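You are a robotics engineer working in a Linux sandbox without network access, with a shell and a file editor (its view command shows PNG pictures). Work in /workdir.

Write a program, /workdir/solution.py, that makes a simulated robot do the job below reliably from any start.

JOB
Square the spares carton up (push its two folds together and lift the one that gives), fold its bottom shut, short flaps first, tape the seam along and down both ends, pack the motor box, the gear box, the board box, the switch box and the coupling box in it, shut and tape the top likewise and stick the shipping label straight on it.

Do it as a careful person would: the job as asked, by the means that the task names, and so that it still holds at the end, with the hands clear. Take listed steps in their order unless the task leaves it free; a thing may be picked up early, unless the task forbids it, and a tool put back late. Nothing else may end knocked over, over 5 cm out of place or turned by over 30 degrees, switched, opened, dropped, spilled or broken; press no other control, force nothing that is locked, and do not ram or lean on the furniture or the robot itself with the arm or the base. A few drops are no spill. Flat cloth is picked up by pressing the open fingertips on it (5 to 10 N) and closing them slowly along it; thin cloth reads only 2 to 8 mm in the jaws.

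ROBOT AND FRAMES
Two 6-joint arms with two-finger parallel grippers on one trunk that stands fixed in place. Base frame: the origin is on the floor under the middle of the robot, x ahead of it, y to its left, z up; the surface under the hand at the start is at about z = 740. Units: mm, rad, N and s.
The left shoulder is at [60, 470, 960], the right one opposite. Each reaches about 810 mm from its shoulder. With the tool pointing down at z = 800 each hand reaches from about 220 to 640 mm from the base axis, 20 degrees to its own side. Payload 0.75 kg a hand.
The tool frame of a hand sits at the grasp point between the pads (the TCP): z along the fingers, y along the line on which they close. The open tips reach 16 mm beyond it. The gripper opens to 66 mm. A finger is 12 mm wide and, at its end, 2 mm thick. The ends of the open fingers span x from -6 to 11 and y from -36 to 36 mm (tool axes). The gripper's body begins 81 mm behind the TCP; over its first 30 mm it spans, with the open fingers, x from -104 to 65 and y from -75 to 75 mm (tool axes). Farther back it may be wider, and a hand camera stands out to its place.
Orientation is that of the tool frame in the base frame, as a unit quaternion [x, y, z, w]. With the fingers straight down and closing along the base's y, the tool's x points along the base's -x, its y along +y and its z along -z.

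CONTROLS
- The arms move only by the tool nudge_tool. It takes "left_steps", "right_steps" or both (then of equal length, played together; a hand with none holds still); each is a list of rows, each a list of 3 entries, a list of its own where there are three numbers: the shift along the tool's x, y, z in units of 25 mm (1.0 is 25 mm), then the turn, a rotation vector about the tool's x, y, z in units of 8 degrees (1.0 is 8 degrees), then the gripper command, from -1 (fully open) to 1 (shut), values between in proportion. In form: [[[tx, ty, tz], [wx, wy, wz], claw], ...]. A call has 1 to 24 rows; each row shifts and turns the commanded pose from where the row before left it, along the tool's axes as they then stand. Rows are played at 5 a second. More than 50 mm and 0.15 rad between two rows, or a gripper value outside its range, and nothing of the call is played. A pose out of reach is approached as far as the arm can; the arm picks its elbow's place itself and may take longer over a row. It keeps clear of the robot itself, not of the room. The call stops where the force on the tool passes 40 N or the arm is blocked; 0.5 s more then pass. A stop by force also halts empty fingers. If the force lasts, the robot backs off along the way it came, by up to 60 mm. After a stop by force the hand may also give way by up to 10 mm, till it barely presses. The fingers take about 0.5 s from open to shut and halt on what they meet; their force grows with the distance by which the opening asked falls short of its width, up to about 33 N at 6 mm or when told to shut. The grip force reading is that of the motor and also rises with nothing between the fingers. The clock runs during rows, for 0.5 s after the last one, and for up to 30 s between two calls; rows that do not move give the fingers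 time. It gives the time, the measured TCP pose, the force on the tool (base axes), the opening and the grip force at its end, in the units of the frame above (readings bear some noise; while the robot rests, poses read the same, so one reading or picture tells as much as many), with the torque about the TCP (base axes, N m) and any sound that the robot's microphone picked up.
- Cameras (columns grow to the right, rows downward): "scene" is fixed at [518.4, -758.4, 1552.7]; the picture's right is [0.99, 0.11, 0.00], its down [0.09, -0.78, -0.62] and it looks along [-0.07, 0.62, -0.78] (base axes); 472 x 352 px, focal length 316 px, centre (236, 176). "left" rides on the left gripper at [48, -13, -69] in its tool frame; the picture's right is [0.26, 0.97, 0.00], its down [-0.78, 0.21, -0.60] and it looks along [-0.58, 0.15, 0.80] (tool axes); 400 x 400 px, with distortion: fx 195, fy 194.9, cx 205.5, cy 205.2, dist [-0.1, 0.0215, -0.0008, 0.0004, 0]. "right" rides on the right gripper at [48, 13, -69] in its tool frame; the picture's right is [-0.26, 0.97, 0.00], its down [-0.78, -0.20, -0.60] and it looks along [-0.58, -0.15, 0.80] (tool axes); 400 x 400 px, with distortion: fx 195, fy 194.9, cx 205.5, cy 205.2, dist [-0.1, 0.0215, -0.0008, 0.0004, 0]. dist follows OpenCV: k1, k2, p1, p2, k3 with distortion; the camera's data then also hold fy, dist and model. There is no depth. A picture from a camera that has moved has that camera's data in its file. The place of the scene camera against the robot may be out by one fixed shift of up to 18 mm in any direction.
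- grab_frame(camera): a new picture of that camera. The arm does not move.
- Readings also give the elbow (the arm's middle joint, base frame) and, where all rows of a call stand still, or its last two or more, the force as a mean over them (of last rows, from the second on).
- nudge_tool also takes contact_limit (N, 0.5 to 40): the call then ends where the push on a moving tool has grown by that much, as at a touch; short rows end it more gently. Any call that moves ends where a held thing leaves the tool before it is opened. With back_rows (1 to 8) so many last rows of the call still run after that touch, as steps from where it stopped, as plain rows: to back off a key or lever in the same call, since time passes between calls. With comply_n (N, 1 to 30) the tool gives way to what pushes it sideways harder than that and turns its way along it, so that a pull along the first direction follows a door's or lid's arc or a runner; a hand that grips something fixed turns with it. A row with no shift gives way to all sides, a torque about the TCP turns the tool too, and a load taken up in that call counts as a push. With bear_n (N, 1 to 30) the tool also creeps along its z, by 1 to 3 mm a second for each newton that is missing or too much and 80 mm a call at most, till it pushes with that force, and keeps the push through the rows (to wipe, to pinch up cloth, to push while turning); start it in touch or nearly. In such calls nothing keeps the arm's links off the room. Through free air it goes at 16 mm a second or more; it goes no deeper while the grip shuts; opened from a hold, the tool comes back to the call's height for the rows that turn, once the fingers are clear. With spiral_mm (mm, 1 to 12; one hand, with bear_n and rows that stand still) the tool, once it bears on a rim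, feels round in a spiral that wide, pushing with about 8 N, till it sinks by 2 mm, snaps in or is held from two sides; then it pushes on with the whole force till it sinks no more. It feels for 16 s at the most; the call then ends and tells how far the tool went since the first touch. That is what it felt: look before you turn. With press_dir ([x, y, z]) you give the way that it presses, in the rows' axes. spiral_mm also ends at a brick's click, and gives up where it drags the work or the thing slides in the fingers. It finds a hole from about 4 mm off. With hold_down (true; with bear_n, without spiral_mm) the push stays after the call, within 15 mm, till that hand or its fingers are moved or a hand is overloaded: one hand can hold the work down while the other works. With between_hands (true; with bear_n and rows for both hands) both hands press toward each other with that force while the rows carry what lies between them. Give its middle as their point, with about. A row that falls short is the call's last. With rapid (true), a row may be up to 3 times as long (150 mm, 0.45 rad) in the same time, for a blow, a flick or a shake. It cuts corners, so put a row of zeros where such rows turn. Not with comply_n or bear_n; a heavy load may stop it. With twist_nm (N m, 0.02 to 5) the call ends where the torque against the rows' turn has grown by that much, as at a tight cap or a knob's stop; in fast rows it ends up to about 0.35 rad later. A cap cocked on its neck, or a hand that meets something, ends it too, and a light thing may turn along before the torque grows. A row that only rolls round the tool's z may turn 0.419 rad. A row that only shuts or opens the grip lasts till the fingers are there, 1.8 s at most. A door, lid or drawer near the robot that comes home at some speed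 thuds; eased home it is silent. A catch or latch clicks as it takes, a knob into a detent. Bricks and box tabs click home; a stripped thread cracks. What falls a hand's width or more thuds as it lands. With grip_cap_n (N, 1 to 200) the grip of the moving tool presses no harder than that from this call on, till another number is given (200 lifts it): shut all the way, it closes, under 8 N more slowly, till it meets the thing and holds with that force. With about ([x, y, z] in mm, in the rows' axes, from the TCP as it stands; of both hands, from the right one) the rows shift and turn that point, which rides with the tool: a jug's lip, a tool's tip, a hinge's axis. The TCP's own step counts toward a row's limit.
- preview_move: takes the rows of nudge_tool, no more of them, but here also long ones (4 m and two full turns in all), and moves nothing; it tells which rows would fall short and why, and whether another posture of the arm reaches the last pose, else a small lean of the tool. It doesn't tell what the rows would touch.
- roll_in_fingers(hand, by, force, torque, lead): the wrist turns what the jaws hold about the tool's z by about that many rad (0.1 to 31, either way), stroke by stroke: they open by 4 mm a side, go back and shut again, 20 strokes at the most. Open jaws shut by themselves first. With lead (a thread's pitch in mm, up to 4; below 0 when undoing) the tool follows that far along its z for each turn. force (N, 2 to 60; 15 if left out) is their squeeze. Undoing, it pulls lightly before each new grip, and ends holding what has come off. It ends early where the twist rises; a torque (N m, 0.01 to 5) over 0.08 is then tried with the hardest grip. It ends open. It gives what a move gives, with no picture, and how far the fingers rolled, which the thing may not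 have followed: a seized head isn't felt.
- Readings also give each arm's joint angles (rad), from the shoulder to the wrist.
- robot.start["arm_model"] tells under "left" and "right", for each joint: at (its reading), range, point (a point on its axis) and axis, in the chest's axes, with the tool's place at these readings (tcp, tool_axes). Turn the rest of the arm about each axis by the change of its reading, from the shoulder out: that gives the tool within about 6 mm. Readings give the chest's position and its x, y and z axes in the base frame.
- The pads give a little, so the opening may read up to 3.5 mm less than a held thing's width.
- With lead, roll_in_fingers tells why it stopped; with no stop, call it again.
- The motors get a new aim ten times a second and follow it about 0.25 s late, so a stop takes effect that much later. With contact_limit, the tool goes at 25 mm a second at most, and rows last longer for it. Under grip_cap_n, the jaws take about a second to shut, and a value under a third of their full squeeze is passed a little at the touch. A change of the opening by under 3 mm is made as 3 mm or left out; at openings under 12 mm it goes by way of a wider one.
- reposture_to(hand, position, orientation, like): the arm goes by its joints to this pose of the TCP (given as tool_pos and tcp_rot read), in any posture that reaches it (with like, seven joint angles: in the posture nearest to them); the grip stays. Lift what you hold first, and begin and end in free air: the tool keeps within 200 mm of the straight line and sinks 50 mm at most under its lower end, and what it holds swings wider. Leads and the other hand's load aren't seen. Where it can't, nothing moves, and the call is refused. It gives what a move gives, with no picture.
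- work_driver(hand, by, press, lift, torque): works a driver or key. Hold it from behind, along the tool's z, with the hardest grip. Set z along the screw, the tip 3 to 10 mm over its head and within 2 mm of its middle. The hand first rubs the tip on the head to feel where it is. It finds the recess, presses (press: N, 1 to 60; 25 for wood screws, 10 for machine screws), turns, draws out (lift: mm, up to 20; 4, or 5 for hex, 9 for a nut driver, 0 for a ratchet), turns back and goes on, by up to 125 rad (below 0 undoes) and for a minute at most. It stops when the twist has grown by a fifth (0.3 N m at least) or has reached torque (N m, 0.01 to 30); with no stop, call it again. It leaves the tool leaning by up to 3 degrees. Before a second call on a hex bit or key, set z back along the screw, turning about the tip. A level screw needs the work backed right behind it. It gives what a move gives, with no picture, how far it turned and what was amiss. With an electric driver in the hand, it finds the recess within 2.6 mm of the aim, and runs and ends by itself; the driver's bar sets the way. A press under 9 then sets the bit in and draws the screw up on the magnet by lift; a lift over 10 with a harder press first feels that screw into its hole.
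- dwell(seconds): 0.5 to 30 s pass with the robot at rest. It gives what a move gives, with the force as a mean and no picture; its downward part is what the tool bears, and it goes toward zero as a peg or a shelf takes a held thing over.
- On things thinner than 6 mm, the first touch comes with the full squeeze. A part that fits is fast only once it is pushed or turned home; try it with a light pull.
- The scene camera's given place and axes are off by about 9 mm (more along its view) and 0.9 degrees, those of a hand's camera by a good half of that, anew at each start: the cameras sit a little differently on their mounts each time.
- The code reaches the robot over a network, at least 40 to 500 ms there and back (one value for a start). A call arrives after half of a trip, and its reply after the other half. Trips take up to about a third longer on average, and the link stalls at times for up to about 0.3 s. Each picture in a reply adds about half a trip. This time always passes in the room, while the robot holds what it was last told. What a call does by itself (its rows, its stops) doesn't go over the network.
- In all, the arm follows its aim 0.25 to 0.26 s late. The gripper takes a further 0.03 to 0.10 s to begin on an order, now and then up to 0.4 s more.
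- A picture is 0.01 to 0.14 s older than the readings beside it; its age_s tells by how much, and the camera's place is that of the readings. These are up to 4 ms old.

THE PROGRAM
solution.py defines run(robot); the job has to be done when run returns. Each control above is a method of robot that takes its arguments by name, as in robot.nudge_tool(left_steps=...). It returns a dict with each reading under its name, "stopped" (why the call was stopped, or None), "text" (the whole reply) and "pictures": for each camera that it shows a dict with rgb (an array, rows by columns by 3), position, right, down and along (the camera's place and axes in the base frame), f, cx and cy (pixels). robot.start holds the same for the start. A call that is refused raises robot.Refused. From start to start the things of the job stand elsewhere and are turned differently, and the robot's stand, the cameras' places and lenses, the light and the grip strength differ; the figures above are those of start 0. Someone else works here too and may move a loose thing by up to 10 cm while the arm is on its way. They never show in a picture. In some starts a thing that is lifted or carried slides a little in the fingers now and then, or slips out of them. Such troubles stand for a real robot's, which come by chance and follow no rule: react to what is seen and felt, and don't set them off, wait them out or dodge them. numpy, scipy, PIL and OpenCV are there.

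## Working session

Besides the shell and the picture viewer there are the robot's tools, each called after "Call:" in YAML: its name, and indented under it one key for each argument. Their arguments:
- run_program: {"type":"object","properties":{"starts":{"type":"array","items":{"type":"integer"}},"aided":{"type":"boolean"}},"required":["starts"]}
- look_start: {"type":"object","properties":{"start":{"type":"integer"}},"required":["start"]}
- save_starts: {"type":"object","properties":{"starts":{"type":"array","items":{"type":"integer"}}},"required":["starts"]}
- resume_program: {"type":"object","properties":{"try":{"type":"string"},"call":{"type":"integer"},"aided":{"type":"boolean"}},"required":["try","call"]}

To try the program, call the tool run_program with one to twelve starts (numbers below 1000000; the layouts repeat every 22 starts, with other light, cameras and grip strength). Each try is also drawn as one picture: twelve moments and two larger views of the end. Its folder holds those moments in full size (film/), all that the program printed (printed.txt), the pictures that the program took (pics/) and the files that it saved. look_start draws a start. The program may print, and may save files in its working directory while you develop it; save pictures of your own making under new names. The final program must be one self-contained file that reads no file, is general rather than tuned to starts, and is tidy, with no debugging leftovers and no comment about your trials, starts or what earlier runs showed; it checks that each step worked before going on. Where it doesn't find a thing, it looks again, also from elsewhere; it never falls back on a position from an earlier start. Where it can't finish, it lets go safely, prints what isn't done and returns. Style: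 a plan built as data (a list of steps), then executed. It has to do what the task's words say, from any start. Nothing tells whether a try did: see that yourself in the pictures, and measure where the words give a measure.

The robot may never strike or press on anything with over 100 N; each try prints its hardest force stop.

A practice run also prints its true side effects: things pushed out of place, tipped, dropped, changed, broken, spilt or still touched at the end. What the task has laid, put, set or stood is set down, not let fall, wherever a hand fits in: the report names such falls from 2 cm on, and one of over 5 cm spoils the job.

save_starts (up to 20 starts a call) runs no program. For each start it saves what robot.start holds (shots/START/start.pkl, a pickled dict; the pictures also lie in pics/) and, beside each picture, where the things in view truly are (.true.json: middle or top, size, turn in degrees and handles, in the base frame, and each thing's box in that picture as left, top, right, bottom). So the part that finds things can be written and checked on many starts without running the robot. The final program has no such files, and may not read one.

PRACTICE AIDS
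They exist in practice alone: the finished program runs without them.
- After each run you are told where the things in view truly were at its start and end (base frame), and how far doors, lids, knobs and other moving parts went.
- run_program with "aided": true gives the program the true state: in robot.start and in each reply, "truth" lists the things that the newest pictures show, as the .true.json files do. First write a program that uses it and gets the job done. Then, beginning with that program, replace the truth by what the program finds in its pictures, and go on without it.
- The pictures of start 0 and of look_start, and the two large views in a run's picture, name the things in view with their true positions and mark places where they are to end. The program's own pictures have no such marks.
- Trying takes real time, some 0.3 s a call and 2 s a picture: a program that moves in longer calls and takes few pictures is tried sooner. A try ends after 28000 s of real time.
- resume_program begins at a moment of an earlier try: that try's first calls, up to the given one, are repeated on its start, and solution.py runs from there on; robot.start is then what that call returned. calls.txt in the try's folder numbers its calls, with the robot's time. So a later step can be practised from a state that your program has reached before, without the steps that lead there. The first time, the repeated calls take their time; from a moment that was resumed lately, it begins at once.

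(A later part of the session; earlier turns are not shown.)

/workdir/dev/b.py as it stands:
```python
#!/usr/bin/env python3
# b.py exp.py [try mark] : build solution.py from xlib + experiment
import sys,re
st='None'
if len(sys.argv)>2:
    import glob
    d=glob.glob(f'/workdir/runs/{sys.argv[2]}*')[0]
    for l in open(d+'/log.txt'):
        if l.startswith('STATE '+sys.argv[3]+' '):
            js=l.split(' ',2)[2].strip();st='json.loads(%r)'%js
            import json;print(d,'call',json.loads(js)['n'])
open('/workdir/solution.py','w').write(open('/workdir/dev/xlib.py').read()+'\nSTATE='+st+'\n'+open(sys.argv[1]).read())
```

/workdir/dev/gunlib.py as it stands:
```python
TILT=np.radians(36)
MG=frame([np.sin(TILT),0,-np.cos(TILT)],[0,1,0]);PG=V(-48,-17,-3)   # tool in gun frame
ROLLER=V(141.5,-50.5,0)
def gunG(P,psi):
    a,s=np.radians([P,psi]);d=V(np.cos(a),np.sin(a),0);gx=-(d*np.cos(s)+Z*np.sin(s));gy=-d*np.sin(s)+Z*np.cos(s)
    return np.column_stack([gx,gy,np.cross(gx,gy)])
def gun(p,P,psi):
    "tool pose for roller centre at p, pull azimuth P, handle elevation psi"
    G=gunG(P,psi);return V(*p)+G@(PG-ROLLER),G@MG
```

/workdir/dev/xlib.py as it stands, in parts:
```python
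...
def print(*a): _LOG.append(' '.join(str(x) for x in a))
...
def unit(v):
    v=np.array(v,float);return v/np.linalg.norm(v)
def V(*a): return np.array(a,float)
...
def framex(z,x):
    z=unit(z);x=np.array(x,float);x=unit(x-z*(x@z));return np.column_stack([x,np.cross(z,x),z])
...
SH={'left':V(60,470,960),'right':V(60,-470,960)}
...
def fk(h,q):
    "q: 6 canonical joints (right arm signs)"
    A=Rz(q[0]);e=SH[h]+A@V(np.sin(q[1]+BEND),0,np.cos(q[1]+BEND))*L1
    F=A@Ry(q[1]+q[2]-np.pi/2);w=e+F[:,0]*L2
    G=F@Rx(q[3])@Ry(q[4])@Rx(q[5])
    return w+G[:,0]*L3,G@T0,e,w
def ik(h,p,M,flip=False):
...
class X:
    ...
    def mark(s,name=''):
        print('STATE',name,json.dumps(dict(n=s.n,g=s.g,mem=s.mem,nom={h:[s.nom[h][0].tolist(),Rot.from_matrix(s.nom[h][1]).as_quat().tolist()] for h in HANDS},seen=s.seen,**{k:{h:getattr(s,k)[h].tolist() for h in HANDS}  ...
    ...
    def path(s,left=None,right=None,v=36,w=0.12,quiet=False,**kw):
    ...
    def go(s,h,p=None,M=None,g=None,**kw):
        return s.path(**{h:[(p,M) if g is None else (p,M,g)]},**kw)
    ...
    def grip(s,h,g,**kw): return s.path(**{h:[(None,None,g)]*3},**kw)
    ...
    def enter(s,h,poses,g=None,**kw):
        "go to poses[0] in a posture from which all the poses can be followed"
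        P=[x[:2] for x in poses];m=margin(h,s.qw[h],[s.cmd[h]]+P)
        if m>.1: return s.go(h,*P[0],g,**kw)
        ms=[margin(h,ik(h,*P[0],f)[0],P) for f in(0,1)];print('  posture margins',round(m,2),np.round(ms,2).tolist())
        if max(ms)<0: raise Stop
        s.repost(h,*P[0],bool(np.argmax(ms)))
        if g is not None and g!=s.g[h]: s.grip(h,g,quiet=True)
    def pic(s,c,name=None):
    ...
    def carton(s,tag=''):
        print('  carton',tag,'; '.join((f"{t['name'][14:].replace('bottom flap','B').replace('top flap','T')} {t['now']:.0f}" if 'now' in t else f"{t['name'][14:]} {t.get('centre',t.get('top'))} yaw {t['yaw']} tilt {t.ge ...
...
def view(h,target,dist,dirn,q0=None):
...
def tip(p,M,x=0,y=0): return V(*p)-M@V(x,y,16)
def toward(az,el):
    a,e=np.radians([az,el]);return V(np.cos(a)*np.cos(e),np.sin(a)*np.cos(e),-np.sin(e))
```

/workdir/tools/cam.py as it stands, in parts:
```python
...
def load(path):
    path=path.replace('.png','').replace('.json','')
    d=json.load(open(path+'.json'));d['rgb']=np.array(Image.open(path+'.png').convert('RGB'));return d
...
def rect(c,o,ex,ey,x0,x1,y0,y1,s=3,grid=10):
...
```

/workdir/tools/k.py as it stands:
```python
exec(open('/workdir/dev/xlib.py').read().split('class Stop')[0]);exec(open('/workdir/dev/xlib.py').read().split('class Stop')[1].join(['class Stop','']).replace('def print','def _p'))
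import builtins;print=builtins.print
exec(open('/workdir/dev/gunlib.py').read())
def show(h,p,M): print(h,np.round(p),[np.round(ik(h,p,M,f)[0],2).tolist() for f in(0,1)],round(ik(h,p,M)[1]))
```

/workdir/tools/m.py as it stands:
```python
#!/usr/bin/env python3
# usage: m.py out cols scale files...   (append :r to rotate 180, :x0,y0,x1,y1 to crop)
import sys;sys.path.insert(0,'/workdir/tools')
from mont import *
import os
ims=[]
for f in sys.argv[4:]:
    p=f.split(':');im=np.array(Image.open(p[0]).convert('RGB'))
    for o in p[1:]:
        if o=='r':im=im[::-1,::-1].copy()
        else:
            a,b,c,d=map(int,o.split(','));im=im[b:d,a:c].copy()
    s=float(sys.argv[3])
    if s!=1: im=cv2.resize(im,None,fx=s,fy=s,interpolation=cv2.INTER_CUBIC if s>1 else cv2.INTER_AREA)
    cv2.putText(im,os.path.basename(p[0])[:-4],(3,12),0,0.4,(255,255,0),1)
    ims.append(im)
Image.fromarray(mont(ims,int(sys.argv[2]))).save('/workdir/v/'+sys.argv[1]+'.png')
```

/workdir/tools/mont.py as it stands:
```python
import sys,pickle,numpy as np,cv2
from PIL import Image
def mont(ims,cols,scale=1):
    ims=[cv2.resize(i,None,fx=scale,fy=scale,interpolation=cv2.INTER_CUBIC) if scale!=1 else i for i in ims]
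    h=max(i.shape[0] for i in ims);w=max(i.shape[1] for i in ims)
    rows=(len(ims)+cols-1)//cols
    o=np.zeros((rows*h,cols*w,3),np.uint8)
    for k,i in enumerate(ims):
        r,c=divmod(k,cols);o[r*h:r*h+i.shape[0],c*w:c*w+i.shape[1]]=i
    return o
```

```bash
cd /workdir; dev/p 035 300 | tail -n +18; r=runs/035_start1; python3 tools/m.py a 4 1 $r/l0.png:r $r/l1.png:r $r/s{0,2,4,6,8,9}.png
```

```text
#25 l at [330.3  60.  928. ] e [ 0.3  0.  -2. ] r [ 0.7  0.1 -0.1] F [ 7.5 -6.9 -3.6] g 66.0 
  posture margins -0.07 [0.35, 0.52]
#26 l at [329.5   6.1 919.2] e [ 3.2 -0.2  4.2] r [-0.6  0.4  0.5] F [ 1.7 -2.5  3.8] g 66.0 
#28 l at [373.  -43.2 910.3] e [-3.3 -0.5 -4.7] r [ 0.7  0.3 -0.2] F [-5.8  9.5  4.6] g 65.9 
#30 l at [374.3 -43.6 909.6] e [-2.  -0.9 -5.4] r [ 0.9  0.  -0.2] F [-3.1  7.   4.5] g 2.5 
#31 r at [ 486.7 -282.7  984.5] e [ 1.7 -0.9  3.5] r [0.4 0.  0.4] F [ 6.8  4.  -2.3] g 0.0 
#32 r at [ 382.1 -380.  1000.3] e [ 2.1 -0.   0.3] r [0.2 0.3 0.4] F [8.  4.5 0.7] g 0.0 
  carton 0 back wall 100; left B 2; right wall 80
  carton 2 back wall 118; right wall 62
  carton 4 back wall 120; left wall 60; right wall 60
  carton 6 back B -13; back wall 112; left wall 68; right wall 68
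  carton 8  [365.0, -133.0, 895.0] yaw -21.0 tilt 84; back B -6; back wall 122; right wall 58
  carton 9  [364.0, -126.0, 877.0] yaw -20.0 tilt 89; back wall 126; front T 3; right wall 54
{'name': 'spares carton', 'centre': [364.0, -126.0, 877.0], 'size': [240.0, 101.0, 4.0], 'yaw': -20.0, 'tilt': 89, 'foot_top_z': [825.0, 929.0]}
{'name': 'spares carton back bottom flap', 'centre': [506.0, -30.0, 974.0], 'axis': [0.94, -0.35, 0.01], 'pivot': [507.0, -30.0, 931.0], 'now': -1.1}
{'name': 'spares carton left bottom flap', 'centre': [321.0, -36.0, 967.0], 'axis': [0.84, 0.55, 0.02], 'pivot': [321.0, -35.0, 924.0], 'now': 1.4}
{'name': 'spares carton back wall', 'centre': [507.0, -30.0, 880.0], 'axis': [-0.01, -0.01, 1.0], 'pivot': [619.0, -73.0, 881.0], 'now': 126.4}
{'name': 'spares carton front bottom flap', 'centre': [362.0, -127.0, 971.0], 'axis': [-0.94, 0.35, -0.01], 'pivot': [363.0, -126.0, 928.0], 'now': 0.3}
{'name': 'spares carton right bottom flap', 'centre': [548.0, -122.0, 970.0], 'axis': [-0.84, -0.55, -0.02], 'pivot': [548.0, -122.0, 926.0], 'now': -0.0}
{'name': 'spares carton right wall', 'centre': [549.0, -121.0, 880.0], 'axis': [-0.01, -0.01, 1.0], 'pivot': [477.0, -166.0, 878.0], 'now': 53.6}
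{'name': 'spares carton back top flap', 'centre': [509.0, -29.0, 786.0], 'axis': [-0.94, 0.35, -0.01], 'pivot': [508.0, -29.0, 829.0], 'now': 0.0}
{'name': 'spares carton front top flap', 'centre': [366.0, -123.0, 783.0], 'axis': [0.94, -0.35, 0.01], 'pivot': [364.0, -125.0, 826.0], 'now': 2.7}
{'name': 'spares carton right top flap', 'centre': [550.0, -121.0, 790.0], 'axis': [0.84, 0.55, 0.02], 'pivot': [550.0, -121.0, 833.0], 'now': -0.0}
```

View /workdir/v/a.png

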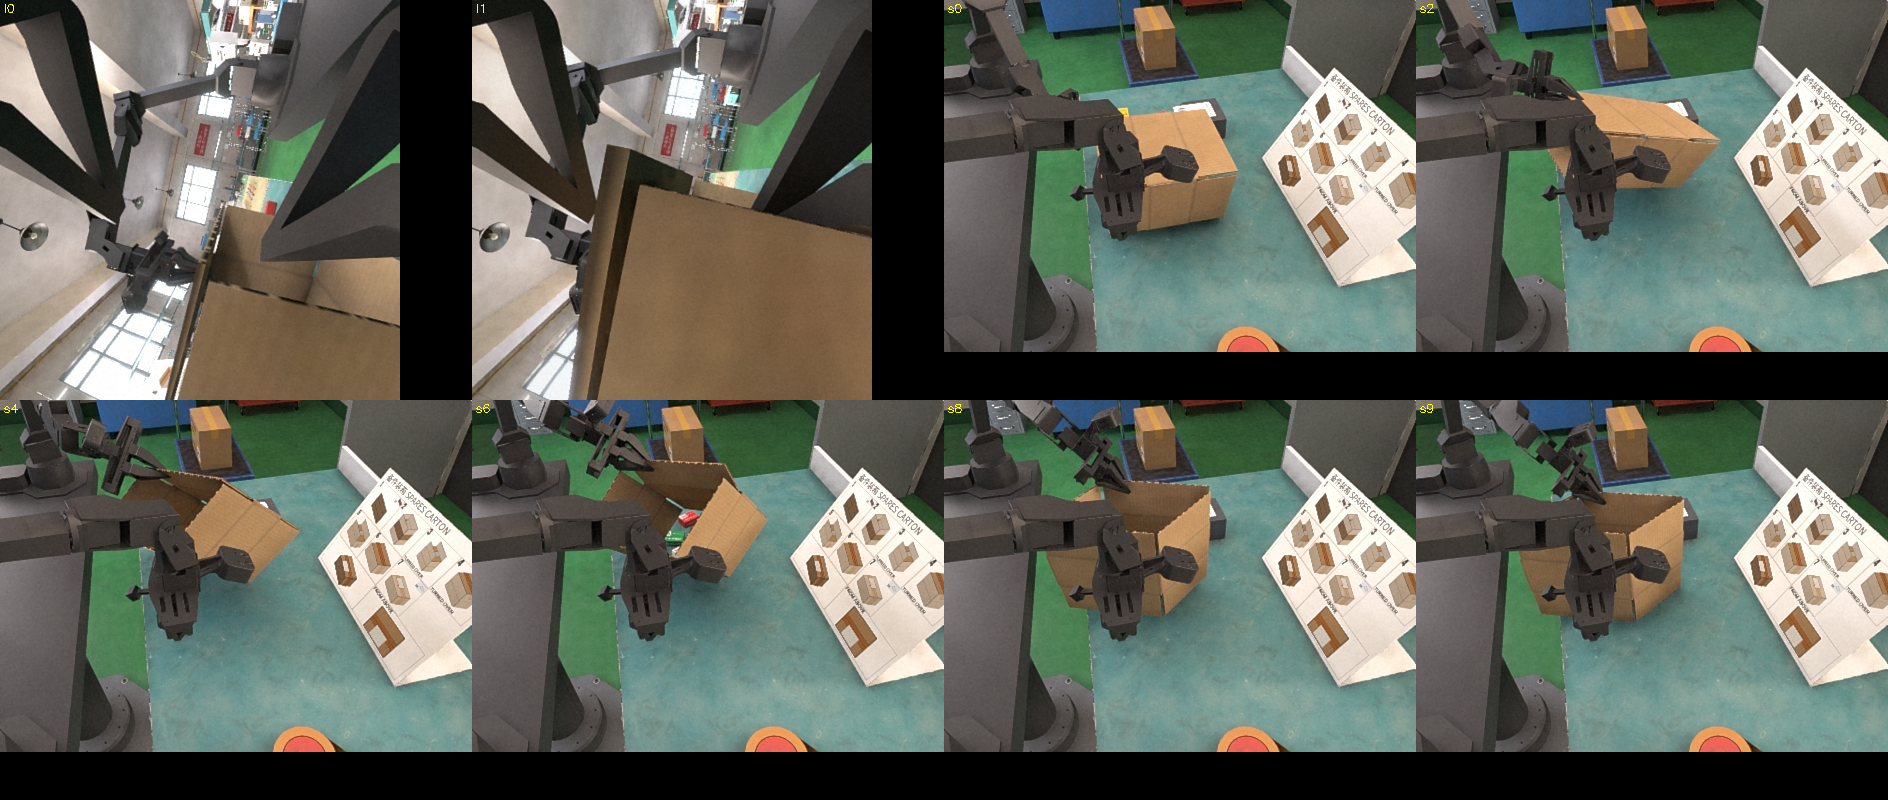

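```bash
cd /workdir
cat > dev/cl.py <<'E'
def cframe(x,P=160):
    t=x.seen['spares carton back wall'];P=np.radians(P);d=V(np.cos(P),np.sin(P),0);l=V(np.sin(P),-np.cos(P),0)
    c=V(*t['centre'])-l*86.5;c[2]=740
    return c,d,l
E
cat dev/cl.py > dev/e12.py; cat >> dev/e12.py <<'E'
def main(x):
    h='right';c,d,l=cframe(x);x.mem['c']=c.tolist()
    def at(a,b,z,tilt,g=1):
        t=np.radians(tilt);M=framex(l*np.sin(t)-Z*np.cos(t),l);return tip(c+d*a+l*b+Z*z,M),M,g
    def arc(a,r,b,tilt): a=np.radians(a);return at(122-r*np.sin(a)+4*np.cos(a),b,184+r*np.cos(a)+4*np.sin(a),tilt)
    st=[at(230,-10,330,30),at(230,-10,250,30),at(150,-15,250,30),arc(0,66,-20,30),arc(30,66,-25,25),arc(60,66,-30,10),arc(90,66,-30,5)]
    x.enter(h,st,g=1)
    for i,s in enumerate(st[1:]):
        x.go(h,*s,v=12);x.pic('scene',f's{i}');x.carton(i)
    x.mark('n90')
    for a in(105,120):
        x.go(h,*arc(a,45,-30,0),v=6);x.pic('scene',f'a{a}');x.carton(a)
    x.go(h,*at(60,-30,300,10));x.pic('scene','r');x.carton('rel');x.mark('n')
E
python3 dev/b.py dev/e12.py 035 stood
```

```text
/workdir/runs/035_start1 call 48
```

Call:
resume_program:
  try: "035_start1"
  call: 48
  aided: true

```text
start 1: the program ran to its end; ended at 75 s after 19 calls; force stops 3, the hardest at 40 N; side effects: sc carton back bottom is still touched; picture: runs/036_start1/film.png
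truly, at the start (base frame, mm): motor box middle [375.0, 85.0, 763.0], turned -87.0 degrees; spares carton inside top [445.0, -125.0, 828.0], turned -90.0 degrees; gear box middle [424.0, 287.0, 756.0], turned 179.0 degrees; board box middle [484.0, 161.0, 751.0], turned 162.0 degrees; switch box middle [553.0, 245.0, 753.0], turned -156.0 degrees; coupling box middle [508.0, 78.0, 755.0], turned 30.0 degrees; shipping label middle [645.0, 175.0, 815.0], turned -90.0 degrees; spares carton left bottom flap middle [400.0, -90.0, 749.0], turned to 0.0 degrees (shut 90.0, open 0.0); spares carton front bottom flap middle [396.0, -125.0, 742.0], turned to 0.0 degrees (shut 90.0, open 0.0); spares carton left wall middle [490.0, -90.0, 749.0], turned to 2.0 degrees (shut 90.0, open 0.0); spares carton back bottom flap middle [396.0, -295.0, 752.0], turned to 0.0 degrees (shut 90.0, open 0.0); spares carton right bottom flap middle [400.0, -330.0, 745.0], turned to -0.0 degrees (shut 90.0, open 0.0); spares carton back wall middle [490.0, -295.0, 752.0], turned to 178.0 degrees (shut 90.0, open 0.0); spares carton left top flap middle [580.0, -90.0, 749.0], turned to 0.0 degrees (shut 90.0, open 0.0); spares carton front top flap middle [584.0, -125.0, 742.0], turned to 0.0 degrees (shut 90.0, open 0.0); spares carton right wall middle [490.0, -330.0, 745.0], turned to 2.0 degrees (shut 90.0, open 0.0)
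truly, at the end (base frame, mm): spares carton middle [394.0, -127.0, 880.0], turned -15.0 degrees; motor box middle [375.0, 86.0, 763.0], turned -87.0 degrees; spares carton inside top [418.0, -42.0, 922.0], turned -15.0 degrees; coupling box middle [508.0, 81.0, 755.0], turned 25.0 degrees; spares carton back bottom flap middle [525.0, -8.0, 970.0], turned to -1.4 degrees (shut 90.0, open 0.0); spares carton front bottom flap middle [395.0, -125.0, 974.0], turned to -1.6 degrees (shut 90.0, open 0.0); spares carton left bottom flap middle [346.0, -37.0, 968.0], turned to 6.2 degrees (shut 90.0, open 0.0); spares carton back wall middle [524.0, -12.0, 876.0], turned to 123.8 degrees (shut 90.0, open 0.0); spares carton right bottom flap middle [577.0, -100.0, 968.0], turned to -0.0 degrees (shut 90.0, open 0.0); spares carton left wall middle [342.0, -36.0, 878.0], turned to 56.2 degrees (shut 90.0, open 0.0); spares carton right wall middle [576.0, -102.0, 878.0], turned to 56.2 degrees (shut 90.0, open 0.0); spares carton back top flap middle [522.0, -18.0, 783.0], turned to 4.3 degrees (shut 90.0, open 0.0); spares carton left top flap middle [342.0, -38.0, 788.0], turned to 0.3 degrees (shut 90.0, open 0.0); spares carton front top flap middle [393.0, -130.0, 787.0], turned to -1.4 degrees (shut 90.0, open 0.0); spares carton right top flap middle [575.0, -105.0, 789.0], turned to -0.3 degrees (shut 90.0, open 0.0); label feeder middle [671.0, 175.0, 777.0], turned -90.0 degrees
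truly, parts that move: spares carton left bottom flap turns from 90 (shut) to 0 (open) degrees: 0 at the start, 0 to 19.6 on the way, 6.2 at the end; spares carton front bottom flap turns from 90 (shut) to 0 (open) degrees: 0 at the start, -5.5 to 0.3 on the way, -1.6 at the end; spares carton left wall turns from 90 (shut) to 0 (open) degrees: 2 at the start, 2 to 95.3 on the way, 56.2 at the end; spares carton back bottom flap turns from 90 (shut) to 0 (open) degrees: 0 at the start, -13.3 to 0.5 on the way, -1.4 at the end; spares carton right bottom flap turns from 90 (shut) to 0 (open) degrees: -0 at the start, -0 to -0 on the way, -0 at the end; spares carton back wall turns from 90 (shut) to 0 (open) degrees: 178 at the start, 84.7 to 178 on the way, 123.8 at the end; spares carton left top flap turns from 90 (shut) to 0 (open) degrees: 0 at the start, 0 to 1.2 on the way, 0.3 at the end; spares carton front top flap turns from 90 (shut) to 0 (open) degrees: 0 at the start, -1.8 to 3.7 on the way, -1.4 at the end
```

```bash
cd /workdir; dev/p 036 300 ; r=runs/036_start1; python3 tools/m.py a 4 1.5 $r/s{1,2,3,4,5}.png:100,30,380,280 $r/{a105,a120,r}.png:100,30,380,280
```

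```text
/workdir/runs/036_start1
  posture margins 0.04 [0.04, -0.05]
#49 r at [ 256.5  -52.9 1082.9] e [ 1.4 -3.3 -1. ] r [-0.4 -0.3  0.1] F [-2.2 -5.7 -2. ] g 0.0 
#50 r at [ 255.4  -49.1 1004. ] e [0.3 0.4 0.1] r [ 0.2  0.1 -0. ] F [-1.1  1.   7.7] g 0.0 
  carton 0  [364.0, -125.0, 877.0] yaw -20.0 tilt 90; back wall 126; front T 3; left B 2; left wall 54; right wall 54
#52 r at [ 314.9  -71.9 1008.6] e [-13.7   9.7   4.8] r [1.  0.4 1.6] F [-10.4  -4.3   3.7] g 0.0 
  carton 1  [386.0, -147.0, 876.0] yaw -20.0 tilt 90; back wall 116; front B -6; front T 4; left B 16; left wall 64; right wall 64
#54 r at [ 333.2  -82.6 1007.3] e [-16.3  11.9   3.4] r [0.7 0.6 1.8] F [-13.3  -4.7   1.7] g 0.0 
  carton 2  [403.0, -163.0, 876.0] yaw -20.0 tilt 90; back wall 108; front B -4; front T 4; left B 19; left wall 72; right wall 72
#56 r at [ 349.4  -85.1 1006. ] e [-30.3  24.4   8.3] r [1.6 0.7 3.9] F [-18.5  -3.2   8.3] g 0.0 
  carton 3  [423.0, -169.0, 876.0] yaw -19.0 tilt 90; back B -2; back T 4; back wall 103; front B -2; front T 2; left B 19; left wall 77; right wall 77
#58 r at [ 365.3  -85.9 1003.3] e [-38.   33.4  27. ] r [4.1 0.6 3.9] F [-26.7 -10.1  19.3] g 0.0 
  carton 4  [444.0, -174.0, 876.0] yaw -19.0 tilt 90; back B -4; back T 7; back wall 98; left B 18; left wall 82; right wall 82
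#60 r at [ 365.3  -79.9 1002.1] e [-48.8  41.7  58.2] r [ 8.1 -1.   4.5] F [5.2 8.5 3.3] g 0.0 stopped in row 3 (right hand): the force on the tool passed its limit at 40 N (the readings are from after the stop); the commanded pose is now the measured one
   >> stops so far: 1, the hardest at 40 N
   >> stopped in row 3 (right hand): the force on the tool passed its limit at 40 N (the readings are from after the stop); the commanded pose is now the measured one
  carton 5  [446.0, -168.0, 878.0] yaw -17.0 tilt 91; back T 7; back wall 100; left B 20; left wall 80; right wall 80
#62 r at [372.9 -81.  993. ] e [-21.4  31.9  60.7] r [ 8.  -2.8  2. ] F [2.1 4.4 3.6] g 0.0 stopped in row 14 (right hand): the force on the tool passed its limit at 40 N (the readings are from after the stop) (hand on the other arm); the commanded pose is now the measured one
   >> stops so far: 2, the hardest at 40 N
   >> stopped in row 14 (right hand): the force on the tool passed its limit at 40 N (the readings are from after the stop) (hand on the other arm); the commanded pose is now the measured one
  carton 105  [460.0, -170.0, 876.0] yaw -15.0 tilt 90; back B -2; back T 8; back wall 97; front T -2; left B 19; left wall 83; right wall 83
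#64 r at [374.8 -80.7 991.5] e [-16.2  31.   70.6] r [ 8.6 -3.7  1.9] F [-1.3 -0.9  2.1] g 0.0 stopped in row 14 (right hand): the force on the tool passed its limit at 40 N (the readings are from after the stop) (hand on the other arm); the commanded pose is now the measured one
   >> stops so far: 3, the hardest at 40 N
   >> stopped in row 14 (right hand): the force on the tool passed its limit at 40 N (the readings are from after the stop) (hand on the other arm); the commanded pose is now the measured one
  carton 120  [461.0, -171.0, 876.0] yaw -15.0 tilt 90; back B -3; back T 8; back wall 96; front T -2; left B 20; left wall 84; right wall 84
#66 r at [ 411.1 -123.4 1065.7] e [ 1.3 -1.9 10. ] r [ 0.8 -1.1  0.6] F [ 0.1  0.8 -4.1] g 0.0 
   >> stops so far: 3, the hardest at 40 N
  carton rel  [394.0, -127.0, 880.0] yaw -15.0 tilt 92; back T 4; back wall 124; front B -2; left B 6; left wall 56; right wall 56
```

View /workdir/v/a.png

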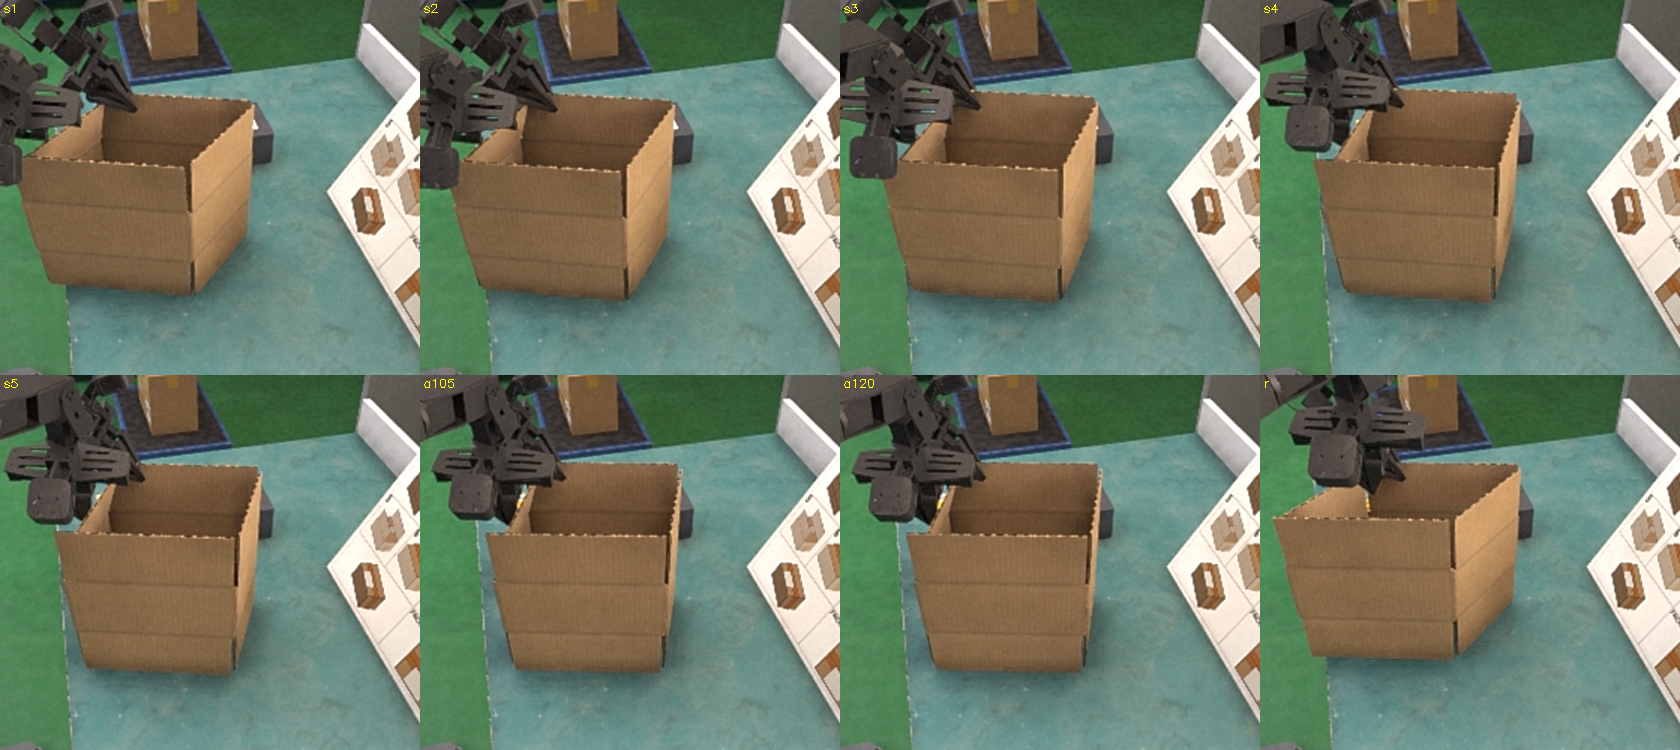

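```bash
cd /workdir; cat > dev/e13.py <<'E'
def main(x):
    h='right';p=V(400,-200,900)
    x.go(h,p,framex(-Z,[-1,0,0]))
    x.go('left',*view('left',V(400,-200,1000),330,[0,1,0]))
    x.pic('left','a')
    x.go(h,p,framex(-Z,[0,1,0]));x.pic('left','b')
    x.grip(h,1);x.pic('left','c')
E
python3 dev/b.py dev/e13.py
```

```text
(no output)
```

Call:
run_program:
  starts: [1]
  aided: true

```text
start 1: the program ran to its end; ended at 11 s after 7 calls; force stops 0; side effects: none; picture: runs/037_start1/film.png
truly, at the start (base frame, mm): motor box middle [375.0, 85.0, 763.0], turned -87.0 degrees; spares carton inside top [445.0, -125.0, 828.0], turned -90.0 degrees; gear box middle [424.0, 287.0, 756.0], turned 179.0 degrees; board box middle [484.0, 161.0, 751.0], turned 162.0 degrees; switch box middle [553.0, 245.0, 753.0], turned -156.0 degrees; coupling box middle [508.0, 78.0, 755.0], turned 30.0 degrees; shipping label middle [645.0, 175.0, 815.0], turned -90.0 degrees; spares carton left bottom flap middle [400.0, -90.0, 749.0], turned to 0.0 degrees (shut 90.0, open 0.0); spares carton front bottom flap middle [396.0, -125.0, 742.0], turned to 0.0 degrees (shut 90.0, open 0.0); spares carton left wall middle [490.0, -90.0, 749.0], turned to 2.0 degrees (shut 90.0, open 0.0); spares carton back bottom flap middle [396.0, -295.0, 752.0], turned to 0.0 degrees (shut 90.0, open 0.0); spares carton right bottom flap middle [400.0, -330.0, 745.0], turned to -0.0 degrees (shut 90.0, open 0.0); spares carton back wall middle [490.0, -295.0, 752.0], turned to 178.0 degrees (shut 90.0, open 0.0); spares carton left top flap middle [580.0, -90.0, 749.0], turned to 0.0 degrees (shut 90.0, open 0.0); spares carton front top flap middle [584.0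, -125.0, 742.0], turned to 0.0 degrees (shut 90.0, open 0.0); spares carton right wall middle [490.0, -330.0, 745.0], turned to 2.0 degrees (shut 90.0, open 0.0)
truly, at the end (base frame, mm): motor box middle [375.0, 85.0, 763.0], turned -87.0 degrees; spares carton inside top [445.0, -125.0, 828.0], turned -90.0 degrees; board box middle [484.0, 161.0, 751.0], turned 162.0 degrees; switch box middle [553.0, 245.0, 753.0], turned -156.0 degrees; coupling box middle [508.0, 78.0, 755.0], turned 30.0 degrees; shipping label middle [645.0, 175.0, 815.0], turned -90.0 degrees; spares carton front bottom flap middle [396.0, -125.0, 742.0], turned to 0.0 degrees (shut 90.0, open 0.0); spares carton back bottom flap middle [396.0, -295.0, 752.0], turned to 0.0 degrees (shut 90.0, open 0.0); spares carton left bottom flap middle [400.0, -90.0, 749.0], turned to 0.0 degrees (shut 90.0, open 0.0); spares carton back wall middle [490.0, -295.0, 752.0], turned to 178.0 degrees (shut 90.0, open 0.0); spares carton right bottom flap middle [400.0, -330.0, 745.0], turned to -0.0 degrees (shut 90.0, open 0.0); spares carton left wall middle [490.0, -90.0, 749.0], turned to 2.0 degrees (shut 90.0, open 0.0); spares carton right wall middle [490.0, -330.0, 745.0], turned to 2.0 degrees (shut 90.0, open 0.0); spares carton front top flap middle [584.0, -125.0, 742.0], turned to 0.0 degrees (shut 90.0, open 0.0); spares carton back top flap middle [584.0, -295.0, 752.0], turned to 0.0 degrees (shut 90.0, open 0.0); spares carton left top flap middle [580.0, -90.0, 749.0], turned to 0.0 degrees (shut 90.0, open 0.0)
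truly, parts that move: spares carton left bottom flap turns from 90 (shut) to 0 (open) degrees: 0 at the start, 0 to 0 on the way, 0 at the end; spares carton front bottom flap turns from 90 (shut) to 0 (open) degrees: 0 at the start, 0 to 0 on the way, 0 at the end; spares carton left wall turns from 90 (shut) to 0 (open) degrees: 2 at the start, 2 to 2 on the way, 2 at the end; spares carton back bottom flap turns from 90 (shut) to 0 (open) degrees: 0 at the start, 0 to 0 on the way, 0 at the end; spares carton right bottom flap turns from 90 (shut) to 0 (open) degrees: -0 at the start, -0 to -0 on the way, -0 at the end; spares carton back wall turns from 90 (shut) to 0 (open) degrees: 178 at the start, 178 to 178 on the way, 178 at the end; spares carton left top flap turns from 90 (shut) to 0 (open) degrees: 0 at the start, 0 to 0 on the way, 0 at the end; spares carton front top flap turns from 90 (shut) to 0 (open) degrees: 0 at the start, 0 to 0 on the way, 0 at the end
```

```bash
cd /workdir; dev/p 037; cat > /tmp/t.py <<'E'
exec(open('tools/k.py').read())
import sys;sys.path.insert(0,'tools')
from cam import *;from mont import *
ims=[]
for n in 'abc':
    c=load('runs/037_start1/'+n);p,M=map(np.array,c['est']['left']);
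    # true camera pose from estimated true tool pose
    rp=np.array(c['read']['left_tool_pos']);rM=Rot.from_quat(c['read']['left_tcp_rot']).as_matrix();T=M@rM.T
    c['position']=p+T@(np.array(c['position'])-rp)
    for k in('right','down','along'): c[k]=T@np.array(c[k])
    q,Q=map(np.array,c['est']['right'])
    ims.append(rect(c,q,Q[:,0] if n=='a' else Q[:,1],-Q[:,2],-130,130,-40,270,s=2.2))
Image.fromarray(mont(ims,3)).save('v/a.png')
E
python3 /tmp/t.py
```

```text
/workdir/runs/037_start1
#1 r at [ 400.7 -200.3  900.6] e [ 0.7 -0.3  0.6] r [-0.2  0.5  0.1] F [0.7 0.6 3. ] g 66.0 
#2 l at [416.1  45.2 987.4] e [-1.2 -1.9 -4. ] r [ 0.8 -0.1 -0.2] F [-11.9   5.9   1.7] g 66.0 
#4 r at [ 399.6 -202.3  895.6] e [-0.4 -2.3 -4.4] r [-0.6  0.6  0.6] F [0.7 0.6 2.3] g 66.0 
#6 r at [ 399.5 -201.5  895.6] e [-0.5 -1.5 -4.4] r [-0.4  0.6  0.2] F [1.2 2.4 1.6] g 0.0 
```

View /workdir/v/a.png

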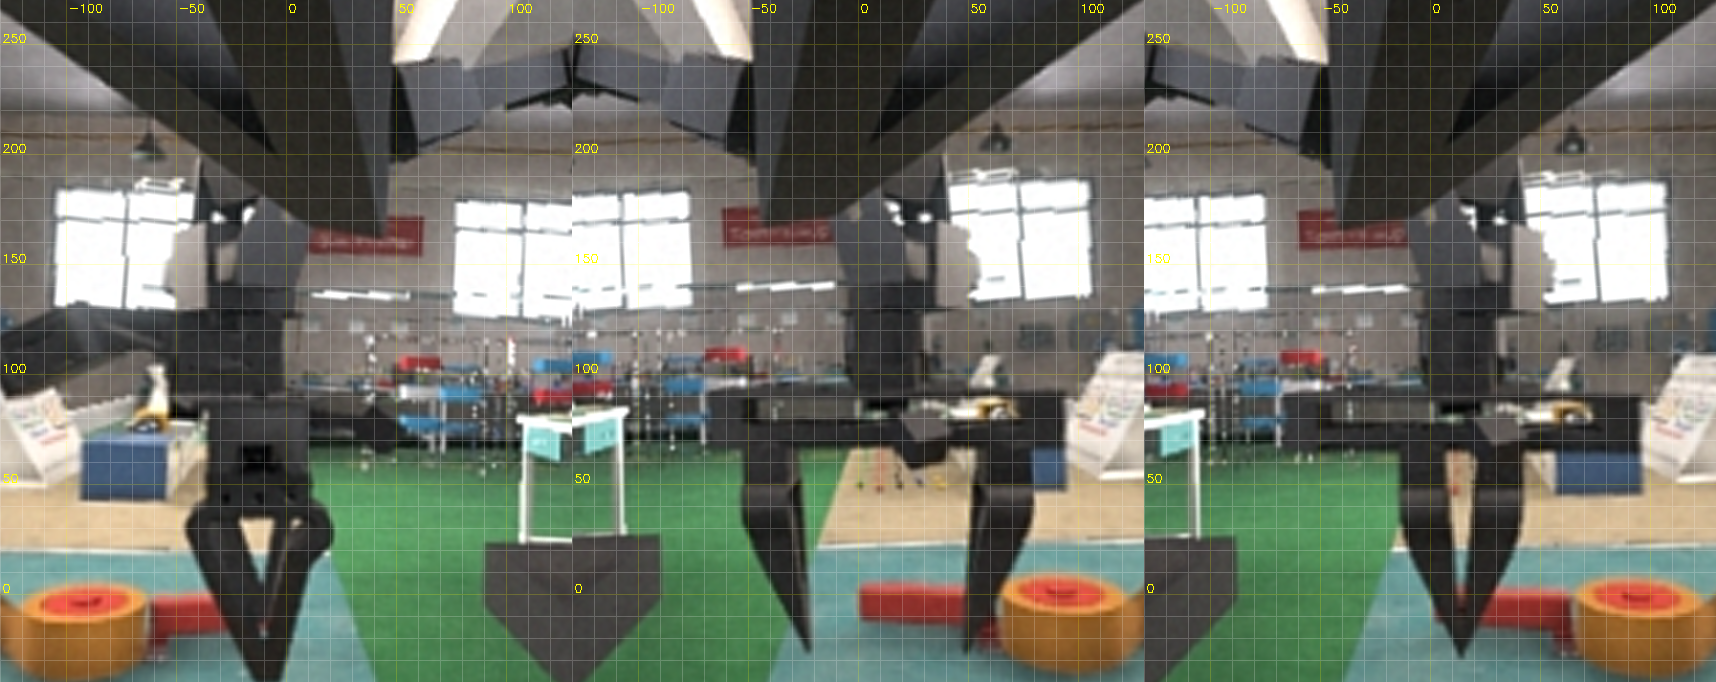

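```bash
cd /workdir
cat > dev/geo.py <<'E'
def hand_balls(h,g):
    "spheres (x,y,z,r) in tool axes; g: gripper command"
    half=16.5*(1-g);B=[];c=-13 if h=='left' else 13
    for s in(-1,1):
        for z in(13,4,-6,-18,-32,-46,-62):
            f=min(1,(16-z)/64);t=1+10*f;w=(6+22*f if z>-55 else 19)
            for xx in np.linspace(-max(0,w-t),max(0,w-t),3): B.append((xx+1,s*(half+6*f+t),z,t+1))
    B+=[(x,y,-91,15) for x in(-7,7) for y in np.linspace(-63,63,7)]
    B+=[(-8,0,z,28) for z in(-122,-150)]+[(0,0,-180,26),(0,0,-200,28)]
    B+=[(-45,0,-115,20),(-62,0,-110,21),(-82,0,-107,27),(30,c,-84,9),(49,c,-75,14)]
    return np.array(B)
def arm_balls(h,p,M,g):
    B=hand_balls(h,g);P=np.c_[p+B[:,:3]@M.T,B[:,3]]
    _,_,e,w=fk(h,ik(h,p,M)[0])
    return np.r_[P,[[*(w+(e-w)*t),r] for t,r in((.12,36),(.25,38),(.38,30),(.5,26),(.62,26),(.75,30),(.88,36),(1,40))],[[*(e+(SH[h]-e)*t),36] for t in(.2,.4,.6,.8)]]
def gap(A,B): return (np.linalg.norm(A[:,None,:3]-B[None,:,:3],axis=2)-A[:,None,3]-B[None,:,3]).min()
def boxgap(A,o,K,half):
    q=np.abs((A[:,:3]-o)@K)-half
    return np.linalg.norm(np.maximum(q,0),axis=1)+np.minimum(q.max(1),0)-A[:,3]
def plates(c,d,l,top,N=0,F=0,L=0,R=0):
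    "standing carton; top = height of the long creases"
    out={'body':(c+Z*(top-4)/2,np.column_stack([d,l,Z]),V(124,89,(top-4)/2))}
    for n,a,o,e,w,z in(('N',N,d,122,83,top-4),('F',F,-d,122,83,top-4),('L',L,l,87,120,top),('R',R,-l,87,120,top)):
        a=np.radians(a);t=Z*np.cos(a)-o*np.sin(a);s=np.cross(Z,o)
        out[n]=(c+o*e+Z*z+t*43,np.column_stack([t,s,np.cross(t,s)]),V(43,w,2))
    return out
def check(tag,Lp,Rp,pl):
    A={h:arm_balls(h,*s) for h,s in(('left',Lp),('right',Rp)) if s}
    t=f'{tag:8s}'+(f' hands {gap(*A.values()):4.0f}' if len(A)==2 else '')
    for h,s in(('left',Lp),('right',Rp)):
        if s:
            q,dd=ik(h,*s[:2]);t+=f' | {h[0]} d{dd:4.0f} q3-5 {np.round(q[3:],1).tolist()} low {(A[h][:,2]-A[h][:,3]).min():.0f} '+' '.join(f'{n}{v:.0f}' for n,b in pl.items() for v in[boxgap(A[h],*b).min()] if v<15)
    print(t)
E
echo "exec(open('/workdir/dev/geo.py').read())" >> tools/k.py
cat > /tmp/t.py <<'E'
exec(open('tools/k.py').read())
c=V(470,-110,740);P=np.radians(140);d=V(np.cos(P),np.sin(P),0);l=V(np.sin(P),-np.cos(P),0);top=188
def hand(a,b,z,zd,zl,xdir,g,y=0):
    "tip point at carton coords; lean (deg) of the wrist toward d and l"
    ax=-unit(Z+d*np.tan(np.radians(zd))+l*np.tan(np.radians(zl)));M=framex(ax,xdir)
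    return tip(c+d*a+l*b+Z*z,M,0,y),M,g
def arc(a,r): a=np.radians(a);return 124-r*np.sin(a)+3*np.cos(a),top-4+r*np.cos(a)+5*np.sin(a)
for a,(tl,tr,td) in zip((-20,0,30,60,90,110),((50,-35,0),(50,-35,0),(50,-28,0),(50,-15,0),(52,-5,0),(45,-5,0))):
    u,z=arc(a,68);M=framex(-Z,l);sy=np.sign(M[:,1]@d)
    check(a,hand(u,-25,z,tl,0,-l,1),hand(-u,10,z,td,tr,l,-1,sy*35),plates(c,d,l,top,max(a,0),max(a,0)))
for b in(0,-20,-35):
  check('both',hand(75,-25,190,52,0,-l,1),hand(0,b,186,0,-3,l,-1),plates(c,d,l,top,90,90))
def side(a,b,z,az,el,g,sg=1):
    M=framex(toward(az+180,el),Z*sg);return tip(c+d*a+l*b+Z*z,M),M,g
for a in(0,30,55):
    t=np.radians(a);r=55
    check(f'L{a}',side(30,90-r*np.sin(t)+3*np.cos(t),top+r*np.cos(t)+5*np.sin(t),85,21,1),hand(0,-30,186,0,-3,l,-1),plates(c,d,l,top,90,90,a))
check('across',side(0,-18,top+10,85,21,1),side(0,-45,top+10,230,40,1),plates(c,d,l,top,90,90,90,90))
E
python3 /tmp/t.py
```

```text
Traceback (most recent call last):
  File "/tmp/t.py", line 10, in <module>
    check(a,hand(u,-25,z,tl,0,-l,1),hand(-u,10,z,td,tr,l,-1,sy*35),plates(c,d,l,top,max(a,0),max(a,0)))
    ~~~~~^^^^^^^^^^^^^^^^^^^^^^^^^^^^^^^^^^^^^^^^^^^^^^^^^^^^^^^^^^^^^^^^^^^^^^^^^^^^^^^^^^^^^^^^^^^^^^
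  File "<string>", line 29, in check
ValueError: Unknown format code 's' for object of type 'int'
```

```bash
cd /workdir; sed -i "s/t=f'{tag:8s}'/t=f'{str(tag):8s}'/" dev/geo.py; python3 /tmp/t.py
```

```text
-20      hands  269 | l d 456 q3-5 [0.8, 0.5, -2.6] low 978  | r d 542 q3-5 [0.4, 1.0, 2.5] low 970 F8
0        hands  225 | l d 477 q3-5 [0.7, 0.6, -2.5] low 976 N2 | r d 533 q3-5 [0.4, 1.0, 2.5] low 972 F-7
30       hands  163 | l d 503 q3-5 [0.6, 0.6, -2.4] low 973 N3 | r d 540 q3-5 [0.2, 1.1, 2.6] low 971 F1
60       hands  117 | l d 519 q3-5 [0.6, 0.6, -2.4] low 960 N3 R8 | r d 567 q3-5 [0.1, 1.3, 2.8] low 962 F3
90       hands  100 | l d 515 q3-5 [0.8, 0.5, -2.6] low 927 body3 N1 R-3 | r d 588 q3-5 [0.0, 1.6, 2.8] low 929 body5 F3 R3
110      hands   93 | l d 527 q3-5 [0.6, 0.6, -2.3] low 904 body-20 N-1 L11 R-3 | r d 582 q3-5 [0.0, 1.5, 2.8] low 906 body-18 F2 R-20
both     hands   29 | l d 498 q3-5 [0.9, 0.5, -2.7] low 928 body4 N2 R8 | r d 564 q3-5 [0.0, 1.5, 3.0] low 926 body2 N1 F1 R4
both     hands   29 | l d 498 q3-5 [0.9, 0.5, -2.7] low 928 body4 N2 R8 | r d 546 q3-5 [0.0, 1.4, 3.0] low 926 body2 N1 F1 R9
both     hands   29 | l d 498 q3-5 [0.9, 0.5, -2.7] low 928 body4 N2 R8 | r d 532 q3-5 [0.0, 1.4, 3.0] low 926 body2 N1 F1
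L0       hands   78 | l d 556 q3-5 [-1.3, 1.1, -1.5] low 924 L1 | r d 536 q3-5 [0.0, 1.4, 3.0] low 926 body2 N1 F1 R15
L30      hands   59 | l d 552 q3-5 [-1.3, 1.0, -1.5] low 919 L2 | r d 536 q3-5 [0.0, 1.4, 3.0] low 926 body2 N1 F1 R15
L55      hands   53 | l d 548 q3-5 [-1.3, 1.0, -1.5] low 904 L0 | r d 536 q3-5 [0.0, 1.4, 3.0] low 926 body2 N1 F1 R15
across   hands   20 | l d 575 q3-5 [-1.3, 0.9, -1.6] low 879 body-16 N-7 L-11 R2 | r d 359 q3-5 [1.1, 0.2, 1.9] low 927 body10 R4
```

```bash
cd /workdir; for r in 024 025 026; do cat runs/${r}_start1/solution.py | sed -n '/^STATE=/,$p' | cut -c1-200 | tail -n +2; dev/p $r 150; done
```

```text
def main(x):
    c=V(500,-133,740);u=V(0,-1,0);v=V(1,0,0)
    MR=x.cmd['right'][1];lo=lambda p,M:tip(p,M,2)
    def arc(a,lead=0): t=np.radians(a);return lo(c+u*(120+170*np.cos(t)-lead+8)+Z*(170*np.sin(t)-8)-v*5,MR)
    x.path(right=[(arc(a,-15),MR) for a in(70,55,45)],v=12);x.pic('scene','s0');x.carton('rel')
    x.r.dwell(seconds=10);x.n+=1;x.pic('scene');x.carton('rel')
    x.mark('free')
    x.go('left',None,frame(toward(-90,33),-u))
    for top in(110,125):
        x.path(right=[(arc(a),MR) for a in range(50,top+1,15)],v=12);x.pic('scene',f's{top}');x.carton(top)
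        x.path(right=[(arc(a,-15),MR) for a in range(top-15,49,-15)],v=12);x.pic('scene',f's{top}r');x.carton('rel')
    x.mark('sq')
/workdir/runs/024_start1
#30 r at [ 497.  -394.7  866.3] e [-0.   0.4 -1.9] r [-0.2  0.3  0.6] F [0.8 1.  3. ] g 0.0 
  carton rel  [501.0, -135.0, 742.0] yaw -91.0 tilt 0; back wall 142; left wall 38; right wall 38
  carton rel  [501.0, -135.0, 742.0] yaw -91.0 tilt 0; back wall 142; left wall 38; right wall 38
#34 l at [498.7  10.3 761.8] e [ 9.3  1.  12.5] r [-0.6 -1.2  0.2] F [ 3.7 -1.4 11.1] g 0.0 
#35 r at [ 503.8 -203.2  923. ] e [ 6.8 -1.4 15.3] r [ 0.7 -1.5  0. ] F [-7.5 -6.4  9.8] g 0.0 
  carton 110  [504.0, -134.0, 743.0] yaw -89.0 tilt 1; back wall 71; left wall 109; right wall 109
#37 r at [ 498.1 -382.5  881.3] e [1.1 1.7 3.2] r [0.  0.1 0.5] F [5.2 2.  0.9] g 0.0 
  carton rel  [504.0, -134.0, 742.0] yaw -90.0 tilt 0; back wall 137; left wall 43; right wall 43
#39 r at [ 508.2 -186.7  895.2] e [ 11.2 -24.4   8. ] r [-1.3  0.1 -2. ] F [-12.5 -17.8   9. ] g 0.0 
  carton 125  [509.0, -172.0, 755.0] yaw -88.0 tilt 6; back wall 45; left wall 135; right wall 135
#41 r at [ 500.8 -395.2  887.7] e [  3.8 -11.    9.5] r [-0.4 -0.6 -0.5] F [ 0.  -1.8  5.9] g 0.0 
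  carton rel  [507.0, -155.0, 742.0] yaw -90.0 tilt 0; back wall 132; left wall 48; right wall 48
def main(x):
    c=V(507,-155,740);u=V(0,-1,0);v=V(1,0,0)
    MR=x.cmd['right'][1];lo=lambda p,M:tip(p,M,2)
    def arc(a,lead=0): t=np.radians(a);return lo(c+u*(120+170*np.cos(t)-lead+8)+Z*(170*np.sin(t)-8)-v*5,MR)
    for a in(40,30,20):
        x.path(right=[(arc(a,-15),MR)],v=12);x.pic('scene');x.carton(a)
    x.rel('right',[0,-20,100]);x.pic('scene');x.carton('rel')
    x.r.dwell(seconds=10);x.n+=1;x.pic('scene');x.carton('rel')
/workdir/runs/025_start1
#43 r at [ 503.7 -427.2  856.6] e [-0.3 -0.1 -0.7] r [-0.1  0.5  0.6] F [-0.1  0.8  3.4] g 0.0 
  carton 40  [508.0, -147.0, 742.0] yaw -90.0 tilt 0; back wall 141; left wall 39; right wall 39
#45 r at [ 502.8 -443.9  831.4] e [-1.2  0.3 -1.6] r [0.1 0.5 0.6] F [1.4 1.1 3.5] g 0.0 
  carton 30  [508.0, -147.0, 742.0] yaw -90.0 tilt 0; back wall 141; left wall 39; right wall 39
#47 r at [ 503.3 -457.1  805.3] e [-0.7 -0.5 -0.8] r [0.1 0.4 0.4] F [-0.5  0.2  3.3] g 0.0 
  carton 20  [508.0, -147.0, 742.0] yaw -90.0 tilt 0; back wall 141; left wall 39; right wall 39
#49 r at [ 503.1 -476.1  910.1] e [-0.9  0.5  4. ] r [ 0.4 -0.   0.3] F [ 0.7  0.7 -5.1] g 0.0 
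  carton rel  [508.0, -147.0, 742.0] yaw -90.0 tilt 0; back wall 141; left wall 39; right wall 39
  carton rel  [508.0, -147.0, 742.0] yaw -90.0 tilt 0; back wall 141; left wall 39; right wall 39
def main(x):
    x.rel('left',[0,30,60]);x.pic('scene');x.carton('left away')
    t=x.fresh.get('spares carton left bottom flap') or x.seen['spares carton left bottom flap'];print(t)
    H=V(450,-13,830)
    def pose(a,r=62):
        t=np.radians(a);p=H+V(-np.cos(t),-np.sin(t),0)*r+V(-np.sin(t),np.cos(t),0)*4
        M=framex(toward(-80+min(a,110)*.5,12),-Z);return tip(p,M,2),M
    x.go('left',*pose(-35));x.pic('scene','s0');x.carton()
    for top in(45,90,120):
        x.path(left=[pose(a) for a in range(0,top+1,15)],v=12);x.pic('scene',f's{top}');x.carton(top)
        x.path(left=[pose(a) for a in range(top-15,-16,-15)],v=12);x.pic('scene',f's{top}r');x.carton('rel')
    x.mark('sq')
/workdir/runs/026_start1
#22 l at [489.5  39.4 807.3] e [ 0.1  0.1 -1.9] r [ 0.5  0.1 -0.3] F [11.7 -6.8 -5.8] g 0.0 
  carton left away  [494.0, -122.0, 742.0] yaw -88.0 tilt 0; back wall 87; left wall 93; right wall 93
{'name': 'spares carton left bottom flap', 'centre': [401.0, 1.0, 828.0], 'handles': [[366.0, 2.0, 856.0]], 'moves': 'turns', 'axis': [0.0, 0.05, 1.0]
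#24 l at [400.6  41.7 829.9] e [-2.9  0.7 -5.4] r [ 1.1  0.5 -0.3] F [-6.3  3.9  5.1] g 0.0 
  carton   [494.0, -122.0, 742.0] yaw -88.0 tilt 0; back wall 87; left wall 93; right wall 93
UNREACHABLE left [391.5 -33.9 835.3] 417.175408816709 [-0.95, 0.77, 1.82, -2.98, 0.82, 3.06]
stopped
```

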